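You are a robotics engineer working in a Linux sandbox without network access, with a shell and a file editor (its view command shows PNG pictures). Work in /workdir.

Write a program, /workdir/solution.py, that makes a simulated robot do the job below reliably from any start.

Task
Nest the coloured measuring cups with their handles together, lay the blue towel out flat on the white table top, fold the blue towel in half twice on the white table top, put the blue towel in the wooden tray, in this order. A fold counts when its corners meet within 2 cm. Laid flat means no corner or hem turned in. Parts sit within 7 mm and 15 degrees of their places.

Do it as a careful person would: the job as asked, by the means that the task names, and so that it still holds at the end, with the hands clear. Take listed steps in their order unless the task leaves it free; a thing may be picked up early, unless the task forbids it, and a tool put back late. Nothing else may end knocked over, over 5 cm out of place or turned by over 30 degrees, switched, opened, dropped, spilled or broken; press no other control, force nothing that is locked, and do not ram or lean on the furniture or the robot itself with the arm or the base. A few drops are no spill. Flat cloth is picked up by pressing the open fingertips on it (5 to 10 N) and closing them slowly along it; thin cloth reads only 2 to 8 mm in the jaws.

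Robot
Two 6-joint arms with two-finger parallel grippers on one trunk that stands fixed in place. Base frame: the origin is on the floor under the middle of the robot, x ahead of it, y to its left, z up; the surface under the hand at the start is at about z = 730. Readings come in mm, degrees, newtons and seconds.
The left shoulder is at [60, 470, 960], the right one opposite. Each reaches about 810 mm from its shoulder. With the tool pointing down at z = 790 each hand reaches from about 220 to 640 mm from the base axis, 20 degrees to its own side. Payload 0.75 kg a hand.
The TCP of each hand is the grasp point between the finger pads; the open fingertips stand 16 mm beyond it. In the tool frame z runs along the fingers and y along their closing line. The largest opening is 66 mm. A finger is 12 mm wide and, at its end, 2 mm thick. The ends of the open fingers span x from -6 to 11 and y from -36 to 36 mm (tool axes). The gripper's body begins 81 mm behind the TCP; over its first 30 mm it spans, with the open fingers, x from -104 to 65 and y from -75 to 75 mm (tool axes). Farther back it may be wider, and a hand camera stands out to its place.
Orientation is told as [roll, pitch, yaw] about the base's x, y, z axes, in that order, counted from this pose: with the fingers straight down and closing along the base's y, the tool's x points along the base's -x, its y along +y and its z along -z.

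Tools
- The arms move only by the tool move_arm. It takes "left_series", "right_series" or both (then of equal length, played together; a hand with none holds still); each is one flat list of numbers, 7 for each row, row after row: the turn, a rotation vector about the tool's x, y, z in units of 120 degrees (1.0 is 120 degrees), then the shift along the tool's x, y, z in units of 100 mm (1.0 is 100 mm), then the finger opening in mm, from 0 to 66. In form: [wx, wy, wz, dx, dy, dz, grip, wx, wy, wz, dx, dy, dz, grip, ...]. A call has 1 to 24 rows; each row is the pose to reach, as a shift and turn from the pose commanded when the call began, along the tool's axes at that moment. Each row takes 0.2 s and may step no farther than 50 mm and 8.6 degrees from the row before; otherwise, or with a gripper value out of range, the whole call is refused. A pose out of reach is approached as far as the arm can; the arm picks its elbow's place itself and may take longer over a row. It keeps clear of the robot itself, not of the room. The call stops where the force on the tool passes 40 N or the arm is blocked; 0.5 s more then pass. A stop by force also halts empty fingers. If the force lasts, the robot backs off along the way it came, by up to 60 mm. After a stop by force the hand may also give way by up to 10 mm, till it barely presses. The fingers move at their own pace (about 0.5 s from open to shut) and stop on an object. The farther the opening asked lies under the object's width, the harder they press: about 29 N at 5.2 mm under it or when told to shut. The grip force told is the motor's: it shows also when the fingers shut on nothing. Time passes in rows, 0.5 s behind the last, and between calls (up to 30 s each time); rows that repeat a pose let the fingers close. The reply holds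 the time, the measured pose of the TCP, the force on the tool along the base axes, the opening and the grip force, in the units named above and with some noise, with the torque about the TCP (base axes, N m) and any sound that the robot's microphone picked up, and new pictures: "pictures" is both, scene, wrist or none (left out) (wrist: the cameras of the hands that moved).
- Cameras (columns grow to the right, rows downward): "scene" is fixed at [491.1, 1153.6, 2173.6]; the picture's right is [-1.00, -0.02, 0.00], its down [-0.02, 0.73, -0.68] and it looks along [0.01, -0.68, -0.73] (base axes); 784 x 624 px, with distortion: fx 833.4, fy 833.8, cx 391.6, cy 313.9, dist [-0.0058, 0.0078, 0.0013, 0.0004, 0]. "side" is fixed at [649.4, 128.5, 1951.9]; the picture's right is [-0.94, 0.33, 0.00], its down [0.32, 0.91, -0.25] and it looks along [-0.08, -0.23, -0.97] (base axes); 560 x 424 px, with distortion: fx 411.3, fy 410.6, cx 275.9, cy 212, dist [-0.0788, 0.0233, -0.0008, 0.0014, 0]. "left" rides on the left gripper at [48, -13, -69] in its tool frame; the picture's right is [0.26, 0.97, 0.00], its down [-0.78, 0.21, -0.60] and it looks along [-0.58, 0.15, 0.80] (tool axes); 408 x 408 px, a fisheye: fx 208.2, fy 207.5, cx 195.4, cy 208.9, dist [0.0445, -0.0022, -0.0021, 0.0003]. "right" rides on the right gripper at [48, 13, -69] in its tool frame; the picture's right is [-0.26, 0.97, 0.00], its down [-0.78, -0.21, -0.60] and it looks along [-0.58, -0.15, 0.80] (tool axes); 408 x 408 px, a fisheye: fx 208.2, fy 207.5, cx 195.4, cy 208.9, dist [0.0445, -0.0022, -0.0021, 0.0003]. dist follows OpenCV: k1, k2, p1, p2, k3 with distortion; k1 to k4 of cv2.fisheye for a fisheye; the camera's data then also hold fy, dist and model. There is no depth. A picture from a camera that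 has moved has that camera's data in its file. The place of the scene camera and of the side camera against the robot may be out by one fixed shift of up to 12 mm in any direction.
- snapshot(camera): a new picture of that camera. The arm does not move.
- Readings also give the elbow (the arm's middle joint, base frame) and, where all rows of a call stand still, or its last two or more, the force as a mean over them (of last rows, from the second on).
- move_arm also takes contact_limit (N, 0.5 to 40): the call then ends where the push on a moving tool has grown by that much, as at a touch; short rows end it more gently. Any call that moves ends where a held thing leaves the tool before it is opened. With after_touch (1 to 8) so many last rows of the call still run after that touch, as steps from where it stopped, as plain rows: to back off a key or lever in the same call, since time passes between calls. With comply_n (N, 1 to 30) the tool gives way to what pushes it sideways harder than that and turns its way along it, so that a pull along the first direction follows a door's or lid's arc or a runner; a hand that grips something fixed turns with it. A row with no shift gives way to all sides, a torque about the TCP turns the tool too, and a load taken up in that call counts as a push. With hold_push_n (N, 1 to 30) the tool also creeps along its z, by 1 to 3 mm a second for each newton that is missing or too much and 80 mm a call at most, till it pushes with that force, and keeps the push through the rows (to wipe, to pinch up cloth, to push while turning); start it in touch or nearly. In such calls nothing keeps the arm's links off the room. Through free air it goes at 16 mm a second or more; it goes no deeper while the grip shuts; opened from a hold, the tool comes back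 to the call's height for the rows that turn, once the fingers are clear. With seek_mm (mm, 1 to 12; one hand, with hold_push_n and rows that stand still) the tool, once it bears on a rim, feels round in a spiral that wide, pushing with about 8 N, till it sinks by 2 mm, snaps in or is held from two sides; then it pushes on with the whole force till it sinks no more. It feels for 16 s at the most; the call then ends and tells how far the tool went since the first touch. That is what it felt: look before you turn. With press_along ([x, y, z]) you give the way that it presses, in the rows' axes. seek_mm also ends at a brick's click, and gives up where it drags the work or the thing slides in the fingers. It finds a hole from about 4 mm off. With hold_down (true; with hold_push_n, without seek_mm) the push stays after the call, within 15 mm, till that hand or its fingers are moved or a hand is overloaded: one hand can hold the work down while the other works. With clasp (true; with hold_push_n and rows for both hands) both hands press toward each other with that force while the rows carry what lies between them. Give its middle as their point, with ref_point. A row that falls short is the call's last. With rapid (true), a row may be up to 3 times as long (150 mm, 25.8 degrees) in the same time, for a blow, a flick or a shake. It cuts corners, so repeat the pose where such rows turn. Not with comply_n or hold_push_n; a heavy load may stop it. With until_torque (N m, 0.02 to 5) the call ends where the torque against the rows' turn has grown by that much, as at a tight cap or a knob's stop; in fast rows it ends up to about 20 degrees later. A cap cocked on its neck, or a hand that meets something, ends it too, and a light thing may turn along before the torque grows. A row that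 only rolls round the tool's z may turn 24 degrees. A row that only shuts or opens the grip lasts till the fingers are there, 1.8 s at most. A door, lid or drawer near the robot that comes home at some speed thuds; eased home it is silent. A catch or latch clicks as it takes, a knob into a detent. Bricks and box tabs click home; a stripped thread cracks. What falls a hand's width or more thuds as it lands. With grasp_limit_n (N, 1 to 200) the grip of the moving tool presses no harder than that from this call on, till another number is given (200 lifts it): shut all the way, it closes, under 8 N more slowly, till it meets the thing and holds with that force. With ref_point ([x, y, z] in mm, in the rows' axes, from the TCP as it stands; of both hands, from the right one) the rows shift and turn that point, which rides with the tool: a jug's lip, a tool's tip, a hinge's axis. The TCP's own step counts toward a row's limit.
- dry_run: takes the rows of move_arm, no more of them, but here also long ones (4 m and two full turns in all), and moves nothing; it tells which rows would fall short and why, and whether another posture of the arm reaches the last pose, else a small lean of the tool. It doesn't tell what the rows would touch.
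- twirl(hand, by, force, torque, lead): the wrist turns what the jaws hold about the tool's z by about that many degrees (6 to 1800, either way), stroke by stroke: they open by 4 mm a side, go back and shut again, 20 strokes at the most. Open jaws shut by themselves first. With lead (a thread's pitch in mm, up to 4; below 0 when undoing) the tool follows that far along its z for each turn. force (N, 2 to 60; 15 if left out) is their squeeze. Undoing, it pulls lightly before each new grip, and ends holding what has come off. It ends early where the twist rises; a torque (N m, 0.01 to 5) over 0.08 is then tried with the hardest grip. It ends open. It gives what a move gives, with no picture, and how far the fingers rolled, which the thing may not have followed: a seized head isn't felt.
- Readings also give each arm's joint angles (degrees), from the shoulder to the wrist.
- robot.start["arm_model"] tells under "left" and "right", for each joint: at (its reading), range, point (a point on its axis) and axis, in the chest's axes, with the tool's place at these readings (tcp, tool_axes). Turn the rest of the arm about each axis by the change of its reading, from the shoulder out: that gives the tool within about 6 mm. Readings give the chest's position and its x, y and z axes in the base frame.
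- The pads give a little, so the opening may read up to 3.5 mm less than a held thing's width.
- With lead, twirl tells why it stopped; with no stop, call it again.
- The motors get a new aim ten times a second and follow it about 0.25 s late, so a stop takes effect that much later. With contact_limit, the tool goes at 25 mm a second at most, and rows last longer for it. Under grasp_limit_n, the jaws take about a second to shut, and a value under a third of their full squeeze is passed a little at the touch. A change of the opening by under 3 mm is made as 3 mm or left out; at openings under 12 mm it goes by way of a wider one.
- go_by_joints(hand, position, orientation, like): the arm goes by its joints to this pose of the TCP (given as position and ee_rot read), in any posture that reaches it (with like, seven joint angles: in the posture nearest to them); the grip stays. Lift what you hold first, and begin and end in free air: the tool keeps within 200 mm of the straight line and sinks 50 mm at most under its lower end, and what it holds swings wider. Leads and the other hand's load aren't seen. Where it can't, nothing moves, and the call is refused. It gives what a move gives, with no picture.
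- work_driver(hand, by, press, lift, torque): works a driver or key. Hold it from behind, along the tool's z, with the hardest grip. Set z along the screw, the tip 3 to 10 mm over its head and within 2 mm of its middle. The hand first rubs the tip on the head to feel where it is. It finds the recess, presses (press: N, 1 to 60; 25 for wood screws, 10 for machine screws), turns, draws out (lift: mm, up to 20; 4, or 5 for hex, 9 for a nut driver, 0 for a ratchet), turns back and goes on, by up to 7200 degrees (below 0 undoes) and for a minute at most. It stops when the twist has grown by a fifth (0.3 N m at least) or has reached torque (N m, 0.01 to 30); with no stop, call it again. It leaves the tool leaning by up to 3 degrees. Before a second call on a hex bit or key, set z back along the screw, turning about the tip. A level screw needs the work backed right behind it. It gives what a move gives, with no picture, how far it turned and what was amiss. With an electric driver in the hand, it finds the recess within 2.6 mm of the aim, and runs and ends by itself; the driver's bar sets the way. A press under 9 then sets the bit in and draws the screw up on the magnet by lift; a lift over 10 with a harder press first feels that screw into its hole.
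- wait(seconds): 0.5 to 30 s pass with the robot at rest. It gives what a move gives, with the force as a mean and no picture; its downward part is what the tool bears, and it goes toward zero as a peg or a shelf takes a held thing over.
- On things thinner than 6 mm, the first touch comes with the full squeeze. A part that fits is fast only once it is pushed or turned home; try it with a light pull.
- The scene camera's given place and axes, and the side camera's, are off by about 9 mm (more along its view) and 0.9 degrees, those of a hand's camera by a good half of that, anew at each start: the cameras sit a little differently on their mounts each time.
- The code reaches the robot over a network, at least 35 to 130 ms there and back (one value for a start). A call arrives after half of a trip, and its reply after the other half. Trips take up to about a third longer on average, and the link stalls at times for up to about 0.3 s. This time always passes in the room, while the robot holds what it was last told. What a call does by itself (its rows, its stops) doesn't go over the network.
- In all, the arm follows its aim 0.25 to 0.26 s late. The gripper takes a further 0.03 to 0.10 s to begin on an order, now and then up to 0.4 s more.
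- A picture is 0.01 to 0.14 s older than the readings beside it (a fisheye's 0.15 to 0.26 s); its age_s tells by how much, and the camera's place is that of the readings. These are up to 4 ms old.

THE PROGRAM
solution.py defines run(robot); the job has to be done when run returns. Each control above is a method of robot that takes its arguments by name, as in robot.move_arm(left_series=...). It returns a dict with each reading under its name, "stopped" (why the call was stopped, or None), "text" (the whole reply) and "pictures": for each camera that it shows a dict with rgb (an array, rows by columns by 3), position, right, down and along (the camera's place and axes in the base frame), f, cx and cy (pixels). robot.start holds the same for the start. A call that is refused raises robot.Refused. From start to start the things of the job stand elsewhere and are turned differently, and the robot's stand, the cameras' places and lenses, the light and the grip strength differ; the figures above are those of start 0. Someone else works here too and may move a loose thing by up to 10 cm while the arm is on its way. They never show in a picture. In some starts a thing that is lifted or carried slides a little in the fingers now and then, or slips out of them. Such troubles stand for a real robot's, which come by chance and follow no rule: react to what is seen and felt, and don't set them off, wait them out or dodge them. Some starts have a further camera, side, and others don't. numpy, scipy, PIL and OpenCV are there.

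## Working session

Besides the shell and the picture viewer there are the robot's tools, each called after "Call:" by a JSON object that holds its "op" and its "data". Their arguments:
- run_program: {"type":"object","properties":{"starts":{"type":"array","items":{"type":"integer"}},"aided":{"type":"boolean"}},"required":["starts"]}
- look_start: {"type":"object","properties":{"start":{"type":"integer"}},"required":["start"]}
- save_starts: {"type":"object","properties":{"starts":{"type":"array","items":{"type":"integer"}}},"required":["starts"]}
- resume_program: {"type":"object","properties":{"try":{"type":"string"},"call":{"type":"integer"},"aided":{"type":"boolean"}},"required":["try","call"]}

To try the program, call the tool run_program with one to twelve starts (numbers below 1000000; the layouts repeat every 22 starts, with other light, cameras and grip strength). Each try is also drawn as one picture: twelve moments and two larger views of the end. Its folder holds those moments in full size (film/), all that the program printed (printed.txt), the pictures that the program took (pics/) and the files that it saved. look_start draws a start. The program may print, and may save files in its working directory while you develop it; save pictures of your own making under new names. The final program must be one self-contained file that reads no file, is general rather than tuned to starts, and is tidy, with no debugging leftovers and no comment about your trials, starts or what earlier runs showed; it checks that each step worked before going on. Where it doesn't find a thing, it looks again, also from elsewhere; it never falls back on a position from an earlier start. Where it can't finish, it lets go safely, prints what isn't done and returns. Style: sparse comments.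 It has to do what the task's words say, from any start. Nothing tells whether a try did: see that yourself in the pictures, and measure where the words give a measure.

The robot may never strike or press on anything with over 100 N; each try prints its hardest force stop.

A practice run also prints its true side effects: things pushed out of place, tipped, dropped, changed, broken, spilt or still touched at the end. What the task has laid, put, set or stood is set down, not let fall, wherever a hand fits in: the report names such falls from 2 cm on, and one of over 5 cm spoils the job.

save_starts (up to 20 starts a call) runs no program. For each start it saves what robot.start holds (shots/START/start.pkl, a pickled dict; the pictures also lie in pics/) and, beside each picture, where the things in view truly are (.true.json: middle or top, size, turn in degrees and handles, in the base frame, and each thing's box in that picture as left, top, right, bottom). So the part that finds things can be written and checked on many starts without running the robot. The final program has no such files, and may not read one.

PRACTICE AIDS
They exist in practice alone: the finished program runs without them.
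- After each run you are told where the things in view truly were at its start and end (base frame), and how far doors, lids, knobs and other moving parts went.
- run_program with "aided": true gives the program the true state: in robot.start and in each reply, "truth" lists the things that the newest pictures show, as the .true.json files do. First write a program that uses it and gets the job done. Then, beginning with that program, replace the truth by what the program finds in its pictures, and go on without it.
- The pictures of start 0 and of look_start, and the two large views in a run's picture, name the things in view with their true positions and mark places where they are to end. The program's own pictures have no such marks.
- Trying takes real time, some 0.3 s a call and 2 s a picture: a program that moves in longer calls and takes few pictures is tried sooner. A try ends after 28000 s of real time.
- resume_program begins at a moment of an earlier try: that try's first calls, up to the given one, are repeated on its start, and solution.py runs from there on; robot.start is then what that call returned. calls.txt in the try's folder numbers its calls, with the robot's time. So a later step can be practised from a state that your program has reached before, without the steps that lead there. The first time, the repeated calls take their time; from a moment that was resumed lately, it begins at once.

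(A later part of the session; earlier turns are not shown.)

```bash
cd /workdir && cat src/p7_towel.py
```

```text
# ---------------------------------------------------------------- spreading, folding and stowing the towel

class Fold:
    """A fold made by pinching both ends of its crease, lifting, and laying the doubled towel down again.

    The crease ends up at place, with the cloth trailing toward the given bearing. The hands face each other (1) or
    stand back to back (-1). Stations are distances from place, heights, and rolls of the hands.
    """

    def __init__(self, opening, push, insets, facing, place, room, trailing, leans, stations):
        self.opening, self.push, self.insets, self.facing = opening, push, insets, facing
        self.place, self.room, self.trailing, self.leans, self.stations = place, room, trailing, leans, stations


FOLDS = [Fold(50, 5.0, (19, 19), 1, (335, -25), 166, -8, (10, 3),
              [(190, 230, 10), (275, 225, 15), (255, 202, 15), (215, 190, 15), (185, 173, 15), (140, 140, 20),
               (70, 70, 25), (20, 10, 28)]),
         Fold(66, 4.0, (17, 25), -1, (420, -80), 215, 78, (20, 10),
              [(100, 150, 10), (185, 145, 15), (172, 126, 15), (142, 113, 15), (115, 96, 18), (70, 62, 22), (20, 12, 22)])]
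SIZES = [(WIDTH - 7, LENGTH - 7), (LENGTH / 2 - 6, WIDTH - 2), (LENGTH / 2, WIDTH / 2)]
HANG = 262.0


class Towel:
    def __init__(self, rig, cups):
        self.rig, self.cups = rig, cups
        self.sides = {rig.left: 1, rig.right: -1}
        self.tray = self.heights = self.lane = self.near = None
        self.middle = -90.0
        self.laid = []
        self.misses = self.trails = self.lays = 0
        self.scoop = 42, 5, 80  # DEBUG

    # What is where

    def look_at_tray(self, pictures=1):
        """Finds the tray and notes how high things stand on the table. Returns the pictures."""
        rig, arm, views = self.rig, self.rig.right, []
        arm.grip = OPEN
        place = at((450, -470), 0) if self.tray is None else self.tray[:3, 3]
        for aside in ((0, -70), (90, 0), (-90, 0), (0, 150)):
            bring(rig, {arm: outstretched(arm, fingertips(at(place[:2] + aside, TABLE + 270), 90))})
            views += rig.look(arm)
            tray = find_tray(views)
            if tray is not None:
                self.tray = tray
                if len(views) >= pictures and norm((tray[:3, 3] - place)[:2]) < 45 + 100 * (len(views) > 1):
                    break
        if self.tray is None:
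            raise Trouble("the tray is not to be seen")
        outside = (np.abs(carry(inv(self.tray), MAP)[..., :2]) - np.array(TRAY[:2]) / 2).max(-1)
        self.heights = np.float32(np.where(outside > 0, 0, np.where(outside > -12, TRAY[2], TRAY_FLOOR)))
        for cup in self.cups:
            for point, radius in zip(*cup.footprint()):
                self.heights[norm((MAP - point)[..., :2]) < radius] = cup.foot + cup.height - TABLE
        lane, ys = self.heights[:, np.abs(MAP[0, :, 0] - 430) < 150].any(1), MAP[:, 0, 1]
        self.lane = ys[lane & (ys < -90)].max(initial=-400), ys[lane & (ys > -90)].min(initial=220)
        self.middle = np.clip(np.mean(self.lane), -130, -55)
        return views

    def chart(self, *places):
        """Looks down from each of the places, which give a point and a yaw per arm."""
        views = []
        for place in places:
            for arm in place:
                arm.grip = OPEN
            bring(self.rig, {arm: outstretched(arm, fingertips(at(point, TABLE + 235), yaw)) for arm, (point, yaw) in place.items()})
            views += self.rig.look(*place)
        return Chart(views)

    def scan(self):
        chart = self.chart(*[{arm: ((x, self.middle + 15 + side * aside), -10 * side) for arm, side in self.sides.items()}
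                             for x, aside in ((335, 150), (490, 170))])
        self.near = near_edge(chart.views) if self.near is None else self.near
        return chart

    def touches(self, T):
        points = carry(T, HAND)
        heights = on_map(cv2.dilate(self.heights, disc(7)), points[None])[0]
        return ((heights > TRAY_FLOOR) & (points[:, 2] < TABLE + heights + 8)).any()

    # Taking hold and letting go

    def pinch_pose(self, arm, bites, slack=20, flips=(0,)):
        """The easiest pose for one of the pinches, each a point and the bearing of its ridge; or None."""
        options = []
        for rank, (point, yaw) in enumerate(bites):
            point = at(point, TABLE + min(TRAY_FLOOR, on_map(self.heights, point[None, None])[0, 0]))
            for twist, flip, lean in itertools.product(range(-slack, slack + 1, 10), flips, (0, 10, -10, 20, -20, 28, -28, 35, -35)):
                T = fingertips(point, yaw + twist + flip, lean)
                if strain(arm, T) < 578 and clearance(T) > 0:
                    options.append((15 * rank + abs(lean) + 2 * abs(twist) + 0.1 * flip + 0.6 * max(0, strain(arm, T) - 550), T))
        for _, T in sorted(options, key=lambda option: option[0]):
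            qs = [reach_for(arm, shifted(T, UP * h)) for h in (0, 80)]
            if all(q is not None and arm.room(q) > 2 and q[4] > 12 for q in qs) and not self.touches(T):
                return T
        return None

    def bites(self, chart, corner):
        """Pinches at the corner; after a miss they lie farther in and come in the other order."""
        bites = [(point + heading(corner.inward) * 5 * (self.misses % 4), yaw) for point, yaw in chart.bites(corner, PINCH)]
        return bites[::-1] if self.misses % 2 else bites

    def pinch(self, poses):
        rig, arms = self.rig, list(poses)
        hover(rig, poses, PINCH)
        alight(rig, poses)
        rub(rig, arms, 9, PRESS + 1.5 * (self.misses % 3))
        nip(rig, arms)
        print('   shut', [(arm.name, tip_of(poses[arm]).round(), arm.width, arm.squeeze) for arm in poses])  # DEBUG
        self.misses += 1
        if not all(arm.holds() for arm in arms):
            rub(rig, arms, PINCH)
            raise Trouble("a pinch missed the towel")
        sweep(rig, [{arm: shifted(arm.wanted(), UP * h) for arm in arms} for h in (8, 25, 70)], 35)
        note(rig.robot, 'pinch', w=[(arm.name, arm.width, arm.squeeze) for arm in poses])  # DEBUG
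        self.misses = 0

    def withdraw(self, arms):
        """Opens the hands that are low and lifts them clear."""
        arms = [arm for arm in arms if tip_of(arm.wanted())[2] < TABLE + 110]
        if arms:
            self.rig.fingers(arms, PINCH)
            self.rig.follow({arm: [outstretched(arm, shifted(arm.wanted(), UP * h)) for h in (25, 100)] for arm in arms})

    def retried(self, arm, attempt):
        """Lets one hand try up to three times while the other keeps its hold."""
        for retries in (2, 1, 0):
            try:
                return attempt()
            except Trouble as trouble:
                if not retries or not any(other.holds() for other in self.rig.arms if other is not arm):
                    raise
                print(trouble)
                self.withdraw([arm])

    def let_go(self):
        """Lays down whatever the hands still hold and lifts them clear."""
        rig, paths = self.rig, {}
        holding = [arm for arm in rig.arms if arm.holds()]
        self.withdraw([arm for arm in rig.arms if arm not in holding])
        if len(holding) == 1:
            park(rig, rig.left if holding[0] is rig.right else rig.right)
        for arm in holding:
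            spot = tip = tip_of(arm.wanted())
            if tip[2] > TABLE + 130:
                aside = 180 if len(holding) == 2 else 80
                spot = at(tip[:2].clip((320, self.middle - aside), (520, self.middle + aside)), 0)
            low = TABLE + 18 + on_map(cv2.dilate(self.heights, disc(45)), spot[None, None])[0, 0]
            yaw = bearing(arm.wanted()[:3, 1]) - 90
            paths[arm] = [outstretched(arm, fingertips(at(spot, z), yaw)) for z in ((tip[2] + low) / 2, low)]
        if holding:
            rig.follow(paths, step=25)
            self.withdraw(holding)

    # From a heap to a bare hem

    def grab(self, chart):
        """Pinches the heap with the right hand, best by the corner that has trailed. Else the left hand draws it nearer."""
        rig = self.rig
        corners = sorted(chart.corners, key=lambda corner: corner.tip[1] * (-1 if self.trails else 1) - 20 * corner.square)
        inside = MAP[cv2.erode(chart.mask, disc(20)) > 0][::60]
        spots = [self.bites(chart, corner) for corner in corners]
        spots += [[(point, 45), (point, -45)] for point in inside[norm(inside - rig.right.shoulder).argsort()]]
        for arm, other in (rig.arms[::-1], rig.arms):
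            for bites in spots[self.misses // 2:] + spots:
                grasp = self.pinch_pose(arm, bites, 40)
                if grasp is not None:
                    park(rig, other)
                    self.pinch({arm: grasp})
                    if arm is rig.left:
                        sweep(rig, [{arm: outstretched(arm, fingertips(np.array([380, -60, TABLE + 250]), -45))}])
                    return
        raise Trouble("the towel is out of reach")

    def trail(self):
        """Hangs the towel from the right hand and draws it out so that its lowest corner trails. Returns its length."""
        rig, left, right = self.rig, self.rig.left, self.rig.right
        top = np.array([360, 88, TABLE + 535])
        bring(rig, {right: outstretched(right, fingertips(np.array([380, -120, TABLE + 300]), 20, 20, 50))})
        sweep(rig, [{right: fingertips(top, 60, 80)}], 30)
        left.grip = OPEN
        bring(rig, {left: fingertips(np.array([370, 320, TABLE + 140]), -92, 40)})
        length = hanging_length(rig.look(left)[0], tip_of(right.tool()))
        note(rig.robot, 'hang', length=length, tip=tip_of(right.tool()))  # DEBUG
        scale = np.clip(length + 20, 320, 520)
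        sweep(rig, [{right: outstretched(right, fingertips(np.array([x, top[1] - scale * run, TABLE + scale * height]), yaw, 22))}
                    for x, run, height, yaw in ((358, 0.04, 0.94, 65), (355, 0.21, 0.8, 75), (350, 0.58, 0.51, 90), (340, 0.94, 0.21, 90))])
        return length

    def take_end(self):
        """Pinches the trailing corner with the left hand."""
        left = self.rig.left
        chart = self.chart({left: ((310, 0), 0)}, {left: ((390, -60), 0)})
        corner = max(chart.corners, key=lambda corner: corner.tip[1], default=None)
        if corner is None:
            raise Trouble("the towel's lowest corner is not to be seen")
        note(self.rig.robot, 'end', corner=corner.__dict__)  # DEBUG
        grasp = self.pinch_pose(left, self.bites(chart, corner), 40)
        if grasp is None:
            raise Trouble("the towel's lowest corner is out of reach")
        self.pinch({left: grasp})

    def take_hem(self):
        """Pinches the far end of the long hem that starts in the left hand. Returns the hem, or None if it is covered."""
        right = self.rig.right
        chart = self.chart({right: ((310, self.middle - 150), 10)}, {right: ((350, self.middle - 20), 20)})
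        held = at(tip_of(self.rig.left.tool()), TABLE) + 28 * heading(90)
        options = [(chart.hem(held, corner.tip), corner) for corner in chart.corners
                   if 370 < norm(corner.tip - held) < 460 and corner.tip[0] < held[0] - 120]
        score, corner = max(options, key=lambda option: option[0], default=(0, None))
        note(self.rig.robot, 'hem', score=score, held=held, corner=corner and corner.__dict__)  # DEBUG
        grips = self.corner_grips(chart, {right: corner}, corner.tip - held) if score > 0.6 else None
        if grips is None:
            return None
        self.pinch(grips)
        return corner.tip - held

    def double_over(self, chart):
        """Lays the towel out doubled along a diagonal, which bares a long hem, and opens it by that hem."""
        rig, left, right = self.rig, self.rig.left, self.rig.right
        self.laid = []
        self.grab(chart)
        if not right.holds():
            return self.let_go()
        length = self.trail()
        self.trails += 1
        if length < 395 - 5 * self.trails:
            return self.let_go()
        self.retried(left, self.take_end)
        self.trails = 0

        def pair(x, height, width):
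            return {arm: outstretched(arm, fingertips(np.array([x, self.middle - 12 + side * width / 2, TABLE + height]), -90 * side, 10))
                    for arm, side in self.sides.items()}

        width = min(norm(tip_of(left.tool()) - tip_of(right.tool())), 410)
        sweep(rig, [pair(340, 240, width)], 25)
        width = tauten(rig, lambda width: pair(330, 320, width), width, 455, 18)
        self.drape_away(lambda x, height: pair(x, height, width), 235 if width > 385 else HANG)
        self.withdraw([right])
        hem = self.retried(right, self.take_hem)
        return self.withdraw([left]) if hem is None else self.lay_roughly(hem)

    # From a bare hem to a flat towel

    def hems(self, chart):
        """Long hems that lie on top: how promising each is, its corners from the left, and whether it is the near one."""
        found = []
        for a, b in itertools.permutations(chart.corners, 2):
            if 335 < norm(b.tip - a.tip) < 455 and abs((b.tip - a.tip)[1]) > 200:
                score, near = chart.hem(a.tip, b.tip), b.tip[1] < a.tip[1]
                print('   hem', a.tip[:2], b.tip[:2], round(score, 2), a.square, b.square, round(chart.bulge(a.tip, b.tip)))  # DEBUG
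                if score > 0.6:
                    score += 2 * (a.square and b.square) - chart.bulge(a.tip, b.tip) / 20
                    score -= 1.2 * (near == self.laid[-1] if self.laid else not near) + 2.5 * (self.laid[-3:] == [near] * 3)
                    found.append((score, (a, b) if near else (b, a), near))
        return sorted(found, key=lambda option: -option[0])

    @staticmethod
    def crease_lean(arm, point, yaw):
        return next((lean for lean in range(20, 36, 2) if strain(arm, fingertips(point, yaw, lean)) < 556), 36)

    def threshold(self):
        """The least x at which the hands may start to lay the towel away from the robot."""
        return max(self.near - 20, 225)

    def site(self):
        """The middle of the place for the flat towel, and the bearing of its short sides."""
        free, taken = (cv2.distanceTransform(np.uint8(mask), cv2.DIST_L2, 5) * CELL for mask in (self.heights == 0, self.heights > 0))
        free -= taken
        s, t = np.meshgrid(np.linspace(-WIDTH / 2, WIDTH / 2 + 60, 12), [-LENGTH / 2, LENGTH / 2])
        best = -math.inf, None
        for angle in (-12, -8, -4, 0):
            d, n = heading(angle), heading(angle + 90)
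            for x, y in itertools.product(range(390, 461, 10), range(-120, -29, 5)):
                middle = np.array([x, y, TABLE])
                sides = middle + s[..., None] * d + t[..., None] * n
                camera = middle - 110 * d + (LENGTH / 2 + 45) * n
                ends = {arm: middle - side * 126 * d for arm, side in self.sides.items()}
                ends = {arm: fingertips(end, angle, self.crease_lean(arm, end, angle)) for arm, end in ends.items()}
                far_corner = norm((middle + WIDTH / 2 * d + LENGTH / 2 * n - self.rig.left.shoulder)[:2])
                margins = np.array([on_map(free, sides).min(), 15 + on_map(free, camera[None, None]).min(),
                                    sides[..., 0].min() - self.near + 15, max(10, 655 - far_corner),
                                    590 - max(strain(arm, T) for arm, T in ends.items()), 20 + 2 * clearance(ends[self.rig.left]), -45 - y])
                best = max(best, (-np.exp(-margins / 10).sum(), (middle, angle)), key=lambda option: option[0])
        return best[1]

    def corner_grips(self, chart, corners, hem):
        """Pinches at the corners whose ridges run along the hem between them, or None."""
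        poses = {}
        for arm, corner in corners.items():
            bites = sorted(self.bites(chart, corner), key=lambda bite: -abs(heading(bite[1]) @ hem))
            poses[arm] = self.pinch_pose(arm, bites, 30, (0, 180))
        return None if any(T is None for T in poses.values()) else poses

    def holding(self, hem, middle, angle, slack):
        """The distance at which the hands about stretch the hem, and their poses as they carry it across the given place."""
        rig, d, n = self.rig, heading(angle), heading(angle + 90)
        yaws = {arm: side * np.clip(side * (yaw_at(arm, arm.wanted()) + wrap(angle - 90 - bearing(hem))), -170, 100)
                for arm, side in self.sides.items()}

        def pair(s, height, width, tilt=0):
            return {arm: outstretched(arm, tilted(fingertips(middle + s * d + side * width / 2 * n + UP * height, yaws[arm]), tilt, angle))
                    for arm, side in self.sides.items()}

        return norm(tip_of(rig.left.wanted()) - tip_of(rig.right.wanted())) + np.clip(LENGTH - 7 - norm(hem), 0, slack), pair

    def drape_away(self, pair, hang):
        """Lays hanging cloth down from the table's near edge on. pair gives the hands' poses for an x and a height."""
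        start = self.threshold()
        sweep(self.rig, [pair(start, 1.25 * hang)], 30)
        sweep(self.rig, [pair(start + x, height) for x, height in draping(hang, hang + 65)])

    def lay_roughly(self, hem):
        """Lays the towel away from the robot by the corners in the hands, which leaves the other two clean."""
        rig = self.rig
        width, pair = self.holding(hem, np.array([0, self.middle, TABLE]), 0, 10)
        self.laid.append(False)
        self.used = 'rough'  # DEBUG
        sweep(rig, [pair(370, 200, width - 10)], 30)
        width = tauten(rig, lambda width: pair(400, 320, width), width - 6, width + 30, 9)
        self.drape_away(lambda x, height: pair(x, height, width), HANG)
        self.withdraw(rig.arms)

    def lay_flat(self, corners):
        """Lifts the towel by its clean near hem and draws it down toward the robot. Tells whether it could try."""
        rig, poses = self.rig, {}
        for (arm, side), corner in zip(self.sides.items(), corners):
            yaw = corner.inward - 45 * side
            point = corner.apex + 11 * heading(yaw) + (3 + PINCH / 2 + 2 * (self.misses % 4)) * heading(yaw + 90 * side)
            poses[arm] = self.pinch_pose(arm, [(point, yaw)], 0, (0, 180))
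            if poses[arm] is None:
                return False
        self.used = 'F'  # DEBUG
        middle, angle = self.site()
        d, n, hang = heading(angle), heading(angle + 90), WIDTH - PINCH - 6
        self.pinch(poses)
        width, pair = self.holding(corners[1].tip - corners[0].tip, middle, angle, 50)
        self.laid.append(True)
        self.lays += 1
        sweep(rig, [pair(-30, 200, width - 10)], 30)
        width = tauten(rig, lambda width: pair(60, 320, width), width - 6, width + 5, 11)
        start = next(s for s in range(290, 0, -10) if norm((middle + s * d + width / 2 * n - rig.left.shoulder)[:2]) < 735)
        end = WIDTH / 2 - hang
        sweep(rig, [pair(start, 1.2 * hang, width)], 30)
        rig.note(rig.robot.wait(seconds=0.7))
        probe(rig, 'hanging', 'scene')  # DEBUG
        sweep(rig, [pair(start - s, height, width, -30 * np.clip(1.5 - 2 * height / hang, 0, 1))
                    for s, height in draping(hang, start - end + 6)])
        for arm in rig.arms:
            arm.trim()
        sweep(rig, [pair(end - 6, 10, width, -30), pair(end, 3, width)], 6)
        # The inner fingertips stay put while the outer ones smooth the hem down.
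        rub(rig, rig.arms, PINCH + 8, 4, -(PINCH / 2 + 10) * d)
        rise(rig, rig.arms)
        return True

    def spread(self, chart):
        """Takes one step toward a flat towel. A hem that hung free in one lay is clean for the next."""
        if len(self.laid) < 9 and not self.trails and chart.area > 0.4 * LENGTH * WIDTH:
            for _, corners, near in self.hems(chart):
                if near and all(corner.square for corner in corners) and self.misses % 4 < 3 and self.lay_flat(corners):
                    return
                hem = corners[1].tip - corners[0].tip
                grips = self.corner_grips(chart, dict(zip(self.rig.arms, corners)), hem)
                if grips is not None:
                    self.pinch(grips)
                    return self.lay_roughly(hem)
        return self.double_over(chart)

    def close_up(self, arm, corner):
        """A pose from which the hand's camera sees the corner from near by."""
        for yaw in np.array([0, -45, 45, -90, 90, -135, 135]) * self.sides[arm]:
            T = outstretched(arm, fingertips(corner - 45 * heading(yaw) + UP * 55, yaw))
            if clearance(T) > 0 and not self.touches(T) and reach_for(arm, T) is not None:
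                return T
        return outstretched(arm, fingertips(corner + UP * 135, 0))

    def corner_views(self, box):
        rig, views = self.rig, []
        for corners in ((box[3], box[2]), (box[0], box[1])):
            poses = {arm: self.close_up(arm, corner) for arm, corner in zip(rig.arms, corners)}
            bring(rig, {arm: shifted(T, UP * 60) for arm, T in poses.items()})
            rig.follow({arm: [T] for arm, T in poses.items()})
            views += rig.look(*rig.arms)
            rig.follow({arm: [shifted(T, UP * 60)] for arm, T in poses.items()})
        return views

    def lies_flat(self, chart):
        """A white corner looks blunt from afar, so a doubtful one is looked at from near by."""
        leeway = 2 * max(0, self.lays - 10)
        error, blunt = chart.flaws(*SIZES[0])
        if error > 12 + leeway or blunt > 17 + leeway or chart.area < (0.95 - leeway / 400) * LENGTH * WIDTH:
            return False
        return blunt < 7 + leeway or Chart(chart.views + self.corner_views(chart.rectangle())).flaws(*SIZES[0])[1] < 8.5 + leeway

    # Folding

    def fold(self, chart, fold):
        """Halves the towel from left to right."""
        rig, box = self.rig, chart.rectangle()
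        ends = np.array([box[0] + box[1], box[2] + box[3]]) / 2
        along = unit(ends[1] - ends[0])
        aside = np.cross(UP, along)
        stripe = math.copysign(6.5, dark_stripe(chart.shade, ends.mean(0) - 35 * along, aside, along))
        ends += np.outer([fold.insets[0], -fold.insets[1]], along)
        width = norm(ends[1] - ends[0])
        leans = [self.crease_lean(arm, end, bearing(along)) for arm, end in zip(rig.arms, ends)]
        leans[0] = max(leans[0], leans[1] - 5 * fold.facing)

        def bar(centre, height, trailing, roll, leans):
            return {arm: tilted(fingertips(centre + side * width / 2 * heading(trailing + 90) + UP * height,
                                           trailing - 90 * side * fold.facing, side * fold.facing * lean), roll, trailing)
                    for (arm, side), lean in zip(self.sides.items(), leans)}

        # The checks, seen from near by, mark the middle line more finely than the outline does.
        hover(rig, bar(ends.mean(0), 0, bearing(aside), 0, leans), fold.opening)
        shade = mosaic(rig.look(*rig.arms), blueness, TABLE + 2)[0]
        shifts = np.array([dark_stripe(shade, end, aside, way * along) for end, way in zip(ends, (1, -1))]) - stripe
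        ends += np.outer(((shifts + CHECKS / 2) % CHECKS - CHECKS / 2).clip(-9, 9), aside)
        middle, lying = ends.mean(0), bearing(ends[1] - ends[0]) + 90
        note(rig.robot, 'crease', ends=ends, shifts=shifts, stripe=stripe, box=box)  # DEBUG
        alight(rig, bar(middle, 0, lying, 0, leans))
        rub(rig, rig.arms, 11, fold.push)
        nip(rig, rig.arms)
        probe(rig, 'shut', 'left', 'right')  # DEBUG
        if not all(arm.holds() and arm.width < 8 for arm in rig.arms):
            rub(rig, rig.arms, fold.opening, fold.push)
            rise(rig, rig.arms)
            raise Trouble("the crease did not come up between the fingers")
        d, (s, height, roll) = heading(fold.trailing), fold.stations[0]
        place = at((fold.place[0], min(fold.place[1], self.lane[1] - fold.room)), TABLE)
        stations = [bar(middle, h, lying, 0, leans) for h in (10, 40, height - 12)]
        stations.append(bar(place + s * d, height, (lying + fold.trailing) / 2, roll, (25, 15)))
        stations += [bar(place + s * d, height, fold.trailing, roll, fold.leans) for s, height, roll in fold.stations[1:]]
        stations = [{arm: outstretched(arm, T) for arm, T in station.items()} for station in stations]
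        sweep(rig, stations[:5])
        probe(rig, 'hanging', 'scene')  # DEBUG
        sweep(rig, stations[5:], 15)
        probe(rig, 'landed', 'scene')  # DEBUG
        rig.fingers(rig.arms, 24)
        rig.follow({arm: [outstretched(arm, shifted(T, UP * height - s * d)) for s, height in ((22, 14), (34, 70))]
                    for arm, T in stations[-1].items()}, step=15)

    # Stowing

    def stow(self, box):
        """Takes the folded towel by the middle of its spine and draws it over the rim into the tray."""
        rig, arm = self.rig, self.rig.right
        depth, push, high = self.scoop
        grasp = scooping if depth > 25 else lambda pin, inward, opening: fingertips(pin, inward)
        inward = bearing(box[2] - box[1]) + 90
        pin = (box[1] + box[2]) / 2 + depth * heading(inward)
        park(rig, rig.left)
        self.look_at_tray()
        hover(rig, {arm: grasp(pin, inward, OPEN)}, OPEN)
        alight(rig, {arm: grasp(pin, inward, OPEN)})
        openings = steps(OPEN, 14)
        stroke(rig, {arm: [shifted(grasp(pin, inward, opening), UP * 2) for opening in openings]}, openings, push)
        nip(rig, [arm])
        probe(rig, 'scooped', 'right')  # DEBUG
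        if not arm.holds():
            raise Trouble("the folded towel did not come up between the fingers")
        centre, across = self.tray[:3, 3], heading(yaw_of(self.tray) + 90)
        points = [pin + UP * 12, pin - 50 * heading(inward) + UP * 0.75 * high]
        points += [centre + s * across + UP * (height - TRAY_FLOOR) for s, height in
                   ((210, high), (100, high), (40, max(50, 0.65 * high)), (-10, 35), (depth - 80, TRAY_FLOOR + 12))]
        tail, stations = pin + 90 * heading(inward), []
        for start, end in zip(points, points[1:]):
            for point in np.linspace(start, end, math.ceil(norm(end - start) / 14), endpoint=False):
                inward = bearing(tail - point)
                tail = point + 90 * heading(inward)
                stations.append({arm: outstretched(arm, grasp(point, inward, 0))})
        k = next(k for k, station in enumerate(stations) if (tip_of(station[arm]) - centre) @ across < 215)  # DEBUG
        sweep(rig, stations[:k]); probe(rig, 'dragged', 'scene'); stations = stations[k:]  # DEBUG
        sweep(rig, stations)
        pin = at(points[-1], centre[2])
        rig.lower({arm: grasp(pin, inward, 0)}, [12, 3])
        probe(rig, 'landed', 'right')  # DEBUG
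        openings = steps(6, 26 if depth > 25 else OPEN)
        stroke(rig, {arm: [shifted(grasp(pin, inward, opening), UP * 3) for opening in openings]}, openings, 1 if depth > 25 else 3)
        rig.move(arm, *[shifted(arm.wanted(), UP * height - s * heading(inward)) for s, height in ((0, 10), (12, 30), (25, 80))], step=12)

    def stowed(self):
        """Tells whether the towel lies folded within the tray, and returns what is seen of it."""
        chart = Chart(self.look_at_tray(2), TABLE + TRAY_FLOOR + 3)
        inside = chart.whole and (np.abs(carry(inv(self.tray), chart.outline)[:, :2]) < np.array(TRAY[:2]) / 2 - 5).all()
        return inside and self.folded(chart, 2), chart

    @staticmethod
    def folded(chart, folds):
        error, blunt = chart.flaws(*SIZES[folds])
        return error < 15 and blunt < 17

    def finish(self):
        folds = None
        self.look_at_tray()
        for _ in range(45):
            try:
                chart = self.scan()
                if not chart.whole:
                    chart = Chart(chart.views + self.look_at_tray(2))
                if not chart.found:
                    raise Trouble("the towel is not to be seen")
                stages = () if folds is None or on_map(self.heights, chart.outline[None]).any() else range(max(folds, 1), min(folds + 2, 3))
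                folds = next((stage for stage in stages if self.folded(chart, stage)), None)
                if folds is None and self.lies_flat(chart):
                    folds, self.laid = 0, []
                if folds is None:
                    self.spread(chart)
                elif folds < 2:
                    self.fold(chart, FOLDS[folds])
                else:
                    self.stow(chart.rectangle())
                    if self.stowed()[0]:
                        return
            except Trouble as trouble:
                print(trouble)
                self.let_go()
        raise Trouble("the towel is not folded in the tray")
```

```bash
cd /workdir && cat src/p1_geom.py src/p2_arm.py
```

```text
"""Nest the measuring cups, spread the towel, fold it twice and put it in the tray.

Lengths are in mm, angles in degrees, poses are 4x4 matrices in the base frame.
"""
import itertools
import math
import re

import cv2
import numpy as np
from scipy.ndimage import binary_fill_holes, maximum_filter1d
from scipy.spatial.transform import Rotation

TABLE = 730.0
UP = np.array([0.0, 0.0, 1.0])
DOWN = np.diag([-1.0, 1.0, -1.0])
TIP = 14.5
OPEN = 66.0


class Trouble(Exception):
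    """A step did not work out."""


# ---------------------------------------------------------------- geometry

def pose(p=(0, 0, 0), R=None):
    T = np.eye(4)
    T[:3, 3] = p
    if R is not None:
        T[:3, :3] = R
    return T


def turn(vector):
    return cv2.Rodrigues(np.radians(np.asarray(vector, float)))[0]


def turn_of(R):
    return Rotation.from_matrix(R).as_rotvec(degrees=True)


def nudge(x):
    return pose(x[:3], turn(x[3:]))


def inv(T):
    return pose(-T[:3, :3].T @ T[:3, 3], T[:3, :3].T)


def carry(T, points):
    return np.asarray(points, float) @ T[:3, :3].T + T[:3, 3]


def shifted(T, by):
    return pose(by) @ T


def blend(A, B, s):
    R = A[:3, :3] @ turn(s * turn_of(A[:3, :3].T @ B[:3, :3]))
    return pose(A[:3, 3] + s * (B[:3, 3] - A[:3, 3]), R)


def gap(A, B):
    return norm(A[:3, 3] - B[:3, 3]), norm(turn_of(A[:3, :3].T @ B[:3, :3]))


def norm(v):
    return np.linalg.norm(v, axis=-1)


def unit(v):
    v = np.asarray(v, float)
    return v / (norm(v)[..., None] + 1e-12)


def heading(angle):
    return np.array([math.cos(math.radians(angle)), math.sin(math.radians(angle)), 0.0])


def bearing(v):
    return math.degrees(math.atan2(v[1], v[0]))


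def wrap(angle):
    return (angle + 180) % 360 - 180


def at(xy, z):
    return np.array([xy[0], xy[1], z], float)


def hand_pose(p, yaw, lean=0.0, toward=None):
    """Fingers down, camera looking toward yaw; the fingertips lean toward the given bearing."""
    axis = heading((yaw if toward is None else toward) - 90)
    return pose(p, turn(axis * lean) @ turn(UP * yaw) @ DOWN)


def sample(image, uv):
    uv = np.asarray(uv, np.float32)
    return cv2.remap(image, uv[..., 0], uv[..., 1], cv2.INTER_LINEAR)


class View:
    """A picture with its lens and the pose of its camera."""

    def __init__(self, picture):
        self.rgb = np.asarray(picture["rgb"])
        axes = np.array([picture["right"], picture["down"], picture["along"]], float).T
        self.pose = pose(picture["position"], Rotation.from_matrix(axes).as_matrix())
        self.focal = np.array([picture["f"], picture.get("fy", picture["f"])])
        self.centre = np.array([picture["cx"], picture["cy"]])
        self.dist = np.array(picture.get("dist", [0] * 5), float)
        self.fisheye = picture.get("model") == "fisheye"

    def pixels(self, X):
        """Pixels of points given in the camera's frame."""
        k = self.dist
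        if self.fisheye:
            r = np.hypot(X[..., 0], X[..., 1]) + 1e-9
            t = np.minimum(np.arctan2(r, X[..., 2]), 1.6)
            t2 = t * t
            xy = X[..., :2] * (t * (1 + t2 * (k[0] + t2 * (k[1] + t2 * (k[2] + t2 * k[3])))) / r)[..., None]
        else:
            z = np.maximum(X[..., 2], 1e-3)
            x, y = X[..., 0] / z, X[..., 1] / z
            r2 = np.minimum(x * x + y * y, 1.5)
            g = 1 + r2 * (k[0] + r2 * (k[1] + r2 * k[4]))
            xy = np.stack([x * g + 2 * k[2] * x * y + k[3] * (r2 + 2 * x * x),
                           y * g + 2 * k[3] * x * y + k[2] * (r2 + 2 * y * y)], -1)
        return xy * self.focal + self.centre

    def project(self, points):
        return self.pixels(carry(inv(self.pose), points))

    def rays(self, uv):
        xy = (np.asarray(uv, float).reshape(-1, 2) - self.centre) / self.focal
        if self.fisheye:
            k, seen = self.dist, norm(xy) + 1e-9
            t = seen
            for _ in range(8):
                t = seen / (1 + t**2 * (k[0] + t**2 * (k[1] + t**2 * (k[2] + t**2 * k[3]))))
            d = np.c_[xy * (np.sin(t) / seen)[:, None], np.cos(t)]
        else:
            xy = cv2.undistortPoints(xy[:, None], np.eye(3), self.dist)[:, 0]
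            d = unit(np.c_[xy, np.ones(len(xy))])
        return d @ self.pose[:3, :3].T

    def on_plane(self, uv, z):
        d, eye = self.rays(uv), self.pose[:3, 3]
        return eye + d * ((z - eye[2]) / np.minimum(d[:, 2], -1e-3))[:, None]


# ---------------------------------------------------------------- arms

JOINTS = [0, 1, 3, 4, 5, 6]
STIFFNESS = np.array([3700.0, 3700.0, 4500.0, 2000.0, 2000.0, 1000.0])  # N mm per degree
STAND_FRONT, STAND_TOP = 187.0, 855.0


def finger_points(opening, side):
    """Points on the edges of one finger, in the tool's frame."""
    s = np.linspace(0, 1, 12)[:, None, None]
    tip = np.array([[-6, 0, 15], [11, 0, 15], [-6, 3, 15], [11, 3, 15]])
    root = np.array([[-22, 0, -62], [22, 0, -62], [-22, 44, -62], [22, 44, -62]])
    return (tip + s * (root - tip) + [0, opening / 2, 0]).reshape(-1, 3) * [1, side, 1]


HAND = np.vstack([finger_points(50, -1), finger_points(50, 1),
                  [[x, y, -58] for x in (35, 68) for y in (-32, 0, 32)],
                  [[x, side * y, -81] for x, y in ((-104, 10), (-60, 45), (0, 75), (35, 55), (65, 10)) for side in (-1, 1)],
                  [50 * heading(angle) + UP * z for angle in range(0, 360, 45) for z in (-130, -200)]])


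def clearance(T):
    """How far the hand, in one pose or each of many, stays from the robot's stand."""
    x, z = (T[..., k, :3] @ HAND.T + T[..., k, 3:] for k in (0, 2))
    return np.where(z < STAND_TOP, x - STAND_FRONT, 999).min(-1)


class Arm:
    """Kinematics of one arm. errors holds those of its joint readings, camera mount and base, six each."""

    def __init__(self, name, start):
        model, chest = start["arm_model"][name], np.array(start["chest position"], float).round()
        self.name = name
        self.zero = np.array(model["at"])[JOINTS]
        self.points = np.array(model["point"])[JOINTS] + chest
        self.axes = unit(np.array(model["axis"])[JOINTS])
        self.limits = np.array(model["range"])[JOINTS]
        self.home = pose(model["tcp"] + chest, Rotation.from_matrix(np.array(model["tool_axes"]).T).as_matrix())
        self.shoulder = self.points[1]
        self.errors = np.zeros(18)
        self.blur = 0.0
        self.read(start)
        self.mount = inv(self.forward(self.q)) @ View(start["pictures"][name]).pose
        self.goal = self.q.copy()
        self.aim = None
        self.way = np.zeros(6)
        self.offset = np.zeros(3)
        self.grip = OPEN

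    def forward(self, q, jacobian=False):
        R, t, axes, points = np.eye(3), np.zeros(3), [], []
        for axis, point, angle in zip(self.axes, self.points, q - self.zero):
            axes.append(R @ axis)
            points.append(R @ point + t)
            R = R @ turn(axis * angle)
            t = points[-1] - R @ point
        T = pose(t, R) @ self.home
        if not jacobian:
            return T
        axes = np.array(axes)
        return T, np.vstack([np.radians(np.cross(axes, T[:3, 3] - points).T), axes.T])

    def miss(self, q, target):
        T, J = self.forward(q, True)
        return np.r_[target[:3, 3] - T[:3, 3], turn_of(target[:3, :3] @ T[:3, :3].T)], J

    def solve(self, target, q=None):
        """Joint readings at which the tool truly has this pose; None if out of reach."""
        q = (self.goal if q is None else q) + self.errors[:6]
        target = inv(self.base(self.errors)) @ shifted(target, self.offset)
        for _ in range(40):
            e, J = self.miss(q, target)
            if np.abs(e).max() < 0.01:
                q = q - self.errors[:6]
                return q if self.room(q) > 0 else None
            step = np.linalg.solve(J.T @ J + 1e-3 * np.eye(6), J.T @ e)
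            q = q + step * min(1, 15 / np.abs(step).max())
        return None

    def seed(self, target):
        """Joint angles near those of a usual posture for this pose."""
        azimuth = bearing(target[:3, 3] - self.shoulder)
        roll = wrap(bearing(-target[:3, 0]) - azimuth)
        side = np.sign(self.axes[0, 2])
        return np.array([side * azimuth, 30, 80, 0, 70, -side * roll])

    def room(self, q):
        """Least distance to a joint's limit or to the stretched elbow."""
        spare = np.minimum(q - self.limits[:, 0], self.limits[:, 1] - q) - 1
        return min(spare.min(), q[2] + self.errors[2] - 24)

    def read(self, reply):
        told = np.array(reply[self.name + "_joint angles"])[JOINTS]
        R = Rotation.from_euler("xyz", reply[self.name + "_ee_rot"], degrees=True).as_matrix() @ DOWN
        e, J = self.miss(told, pose(reply[self.name + "_position"], R))
        self.q = told + np.linalg.solve(J.T @ J + 2 * np.eye(6), J.T @ e)
        self.width, self.squeeze = reply[self.name + "_width"], reply[self.name + "_grasp_force"]
        self.force = np.array(reply.get(self.name + "_mean force", reply[self.name + "_ft_force"]))

    def base(self, errors):
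        return pose(self.shoulder) @ nudge(errors[12:]) @ pose(-self.shoulder)

    def tool(self, q=None):
        return self.base(self.errors) @ self.forward((self.q if q is None else q) + self.errors[:6])

    def wanted(self):
        return shifted(self.tool(self.goal), -self.offset)

    def trim(self, height=True):
        """Makes up, from now on, for what the tool misses its goal by in free air."""
        error = (self.tool() - self.wanted())[:3, 3]
        self.offset[:2] -= (0.7 * error[:2]).clip(-2.5, 2.5)
        self.offset[2] = (self.offset[2] - height * error[2]).clip(-9, 9)

    def holds(self):
        return self.grip == 0 and self.width > 0.8

    def camera(self, q, errors=None):
        errors = self.errors if errors is None else errors
        return self.base(errors) @ self.forward(q + errors[:6]) @ self.mount @ nudge(errors[6:12])

    def lag(self, q, way):
        """How far each joint stays off its aim when it moves the given way (-1 to 1)."""
        T = self.forward(q)
        reach = norm((T[:3, 3] - 200 * T[:3, 2] - self.shoulder)[:2])
        rising = np.array([-0.15, 0.35, -0.1, -0.13, -0.25, -0.2])
        falling = np.array([0.15, 0.0052 * reach, 0.85, 0.13, 0.25, 0.2])
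        return (rising + falling) / 2 + way * (rising - falling) / 2

    def aims(self, goals, push=0.0):
        """Joint aims that make the soft joints follow these goals, pressing down with push newtons."""
        aims = []
        for q in goals:
            step = q - self.goal
            self.way = np.where(np.abs(step) > 0.02, np.sign(step), self.way)
            self.goal = q
            torque = -push * np.degrees(self.forward(q, True)[1][2])
            aims.append(q - self.lag(q, self.way) + torque / STIFFNESS)
        return aims


class Rig:
    """Moves the arms in the true frame and takes their pictures."""

    def __init__(self, robot):
        self.robot = robot
        self.left, self.right = self.arms = [Arm(name, robot.start) for name in ("left", "right")]
        self.stopped = None

    def note(self, reply):
        for arm in self.arms:
            arm.read(reply)
        self.stopped = reply["stopped"] or ("out of reach" if "out of reach" in reply["text"] else None)

    def command(self, arm, aim):
        """Goes by the joints; unlike rows, this does not depend on what was commanded before."""
        T = arm.forward(aim)
        angles = Rotation.from_matrix(T[:3, :3] @ DOWN).as_euler("xyz", degrees=True)
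        try:
            self.note(self.robot.go_by_joints(hand=arm.name, position=T[:3, 3].tolist(), orientation=angles.tolist(),
                                              like=np.insert(aim, 2, 0).tolist()))
        except self.robot.Refused as refusal:
            self.stopped = str(refusal)
        arm.aim = arm.q.copy() if self.stopped else aim

    def jump(self, arm, q):
        self.command(arm, arm.aims([q])[0])
        self.check_stop([arm])

    def check_stop(self, arms):
        """After a stop the arms are told to stay where they are."""
        reason = self.stopped
        if reason:
            for arm in arms:
                arm.goal, arm.way = arm.q.copy(), np.zeros(6)
                self.command(arm, arm.aims([arm.goal])[0])
            raise Trouble(f"move stopped: {reason}")

    def send(self, aims, grips=None, landed=False, **options):
        """Plays joint aims, given per arm as lists of equal length, with an opening for each.

        Cloth that buckles between fingers on the table counts as lost now and then; landed plays on through that.
        """
        arms, rows = list(aims), []
        last = {arm: arm.aim for arm in arms}
        for k in range(len(aims[arms[0]])):
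            steps = [gap(arm.forward(last[arm]), arm.forward(aims[arm][k])) for arm in arms]
            parts = max(1, *(math.ceil(max(d / 46, a / 8)) for d, a in steps))
            for s in np.arange(1, parts + 1) / parts:
                rows.append({arm: (last[arm] + s * (aims[arm][k] - last[arm]),
                                   grips[arm][k] if grips and arm in grips else arm.grip) for arm in arms})
            last = {arm: aims[arm][k] for arm in arms}
        while rows:
            series, played = {}, 24
            for arm in arms:
                origin, numbers = inv(arm.forward(arm.aim)), []
                for row in rows[:played]:
                    arm.aim, arm.grip = row[arm]
                    T = origin @ arm.forward(arm.aim)
                    numbers += [*turn_of(T[:3, :3]) / 120, *T[:3, 3] / 100, arm.grip]
                series[arm.name + "_series"] = [float(x) for x in numbers]
            self.note(self.robot.move_arm(**series, **options))
            lost = landed and re.search(r"row (\d+).*left the tool", self.stopped or "")
            if lost:
                played = int(lost[1])
                for arm in arms:
                    self.command(arm, rows[played - 1][arm][0])
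            else:
                self.check_stop(arms)
            rows = rows[played:]

    def follow(self, paths, step=35.0, swing=7.0):
        """Takes each arm along straight lines through its list of poses, all arms in step."""
        goals = {arm: [arm.goal] for arm in paths}
        last = {arm: arm.wanted() for arm in paths}
        for targets in zip(*paths.values()):
            targets = dict(zip(paths, targets))
            gaps = [gap(last[arm], T) for arm, T in targets.items()]
            count = max(1, *(math.ceil(max(d / step, a / swing)) for d, a in gaps))
            for arm, T in targets.items():
                for s in np.arange(1, count + 1) / count:
                    q = arm.solve(blend(last[arm], T, s), goals[arm][-1])
                    if q is None:
                        raise Trouble(f"the {arm.name} hand cannot reach {T[:3, 3].round()}")
                    goals[arm].append(q)
            last = targets
        self.send({arm: arm.aims(qs[1:]) for arm, qs in goals.items()})

    def move(self, arm, *targets, **pace):
        self.follow({arm: targets}, **pace)

    def travel(self, goals):
        """Takes each arm to its joint angles along a straight line in joint space."""
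        count = 1
        for arm, q in goals.items():
            arm.offset[:2] = 0
            poses = [arm.forward(arm.goal + s * (q - arm.goal)) for s in np.linspace(0, 1, 9)]
            d, a = np.max([gap(A, B) for A, B in zip(poses, poses[1:])], 0) * 8
            count = max(count, math.ceil(d / 42), math.ceil(a / 7.5))
        shares = np.arange(1, count + 1) / count
        self.send({arm: arm.aims([arm.goal + s * (q - arm.goal) for s in shares]) for arm, q in goals.items()})

    def lower(self, targets, heights, step=4.0):
        """Descends in stages to these heights over the targets; the first stage has to end in free air."""
        for stage, height in enumerate(heights):
            for arm in targets if stage else ():
                arm.trim(height=stage == 1)
            self.follow({arm: [shifted(T, UP * height)] for arm, T in targets.items()}, step=step)

    def fingers(self, arms, opening, step=OPEN):
        rows = max(1, int(min(abs(arm.grip - opening) for arm in arms) / step))
        grips = {arm: np.linspace(arm.grip, opening, rows + 1)[1:] for arm in arms}
        self.send({arm: [arm.aim] * rows for arm in arms}, grips)

    def look(self, *arms):
        """Pictures from the hands at rest, with their cameras' true poses."""
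        self.note(self.robot.wait(seconds=0.5))
        views = [View(self.robot.snapshot(camera=arm.name)["pictures"][arm.name]) for arm in arms]
        for view, arm in zip(views, arms):
            view.arm, view.q, view.opening, view.pose = arm, arm.q.copy(), arm.width, arm.camera(arm.q)
        return [balance(view) for view in views]
```

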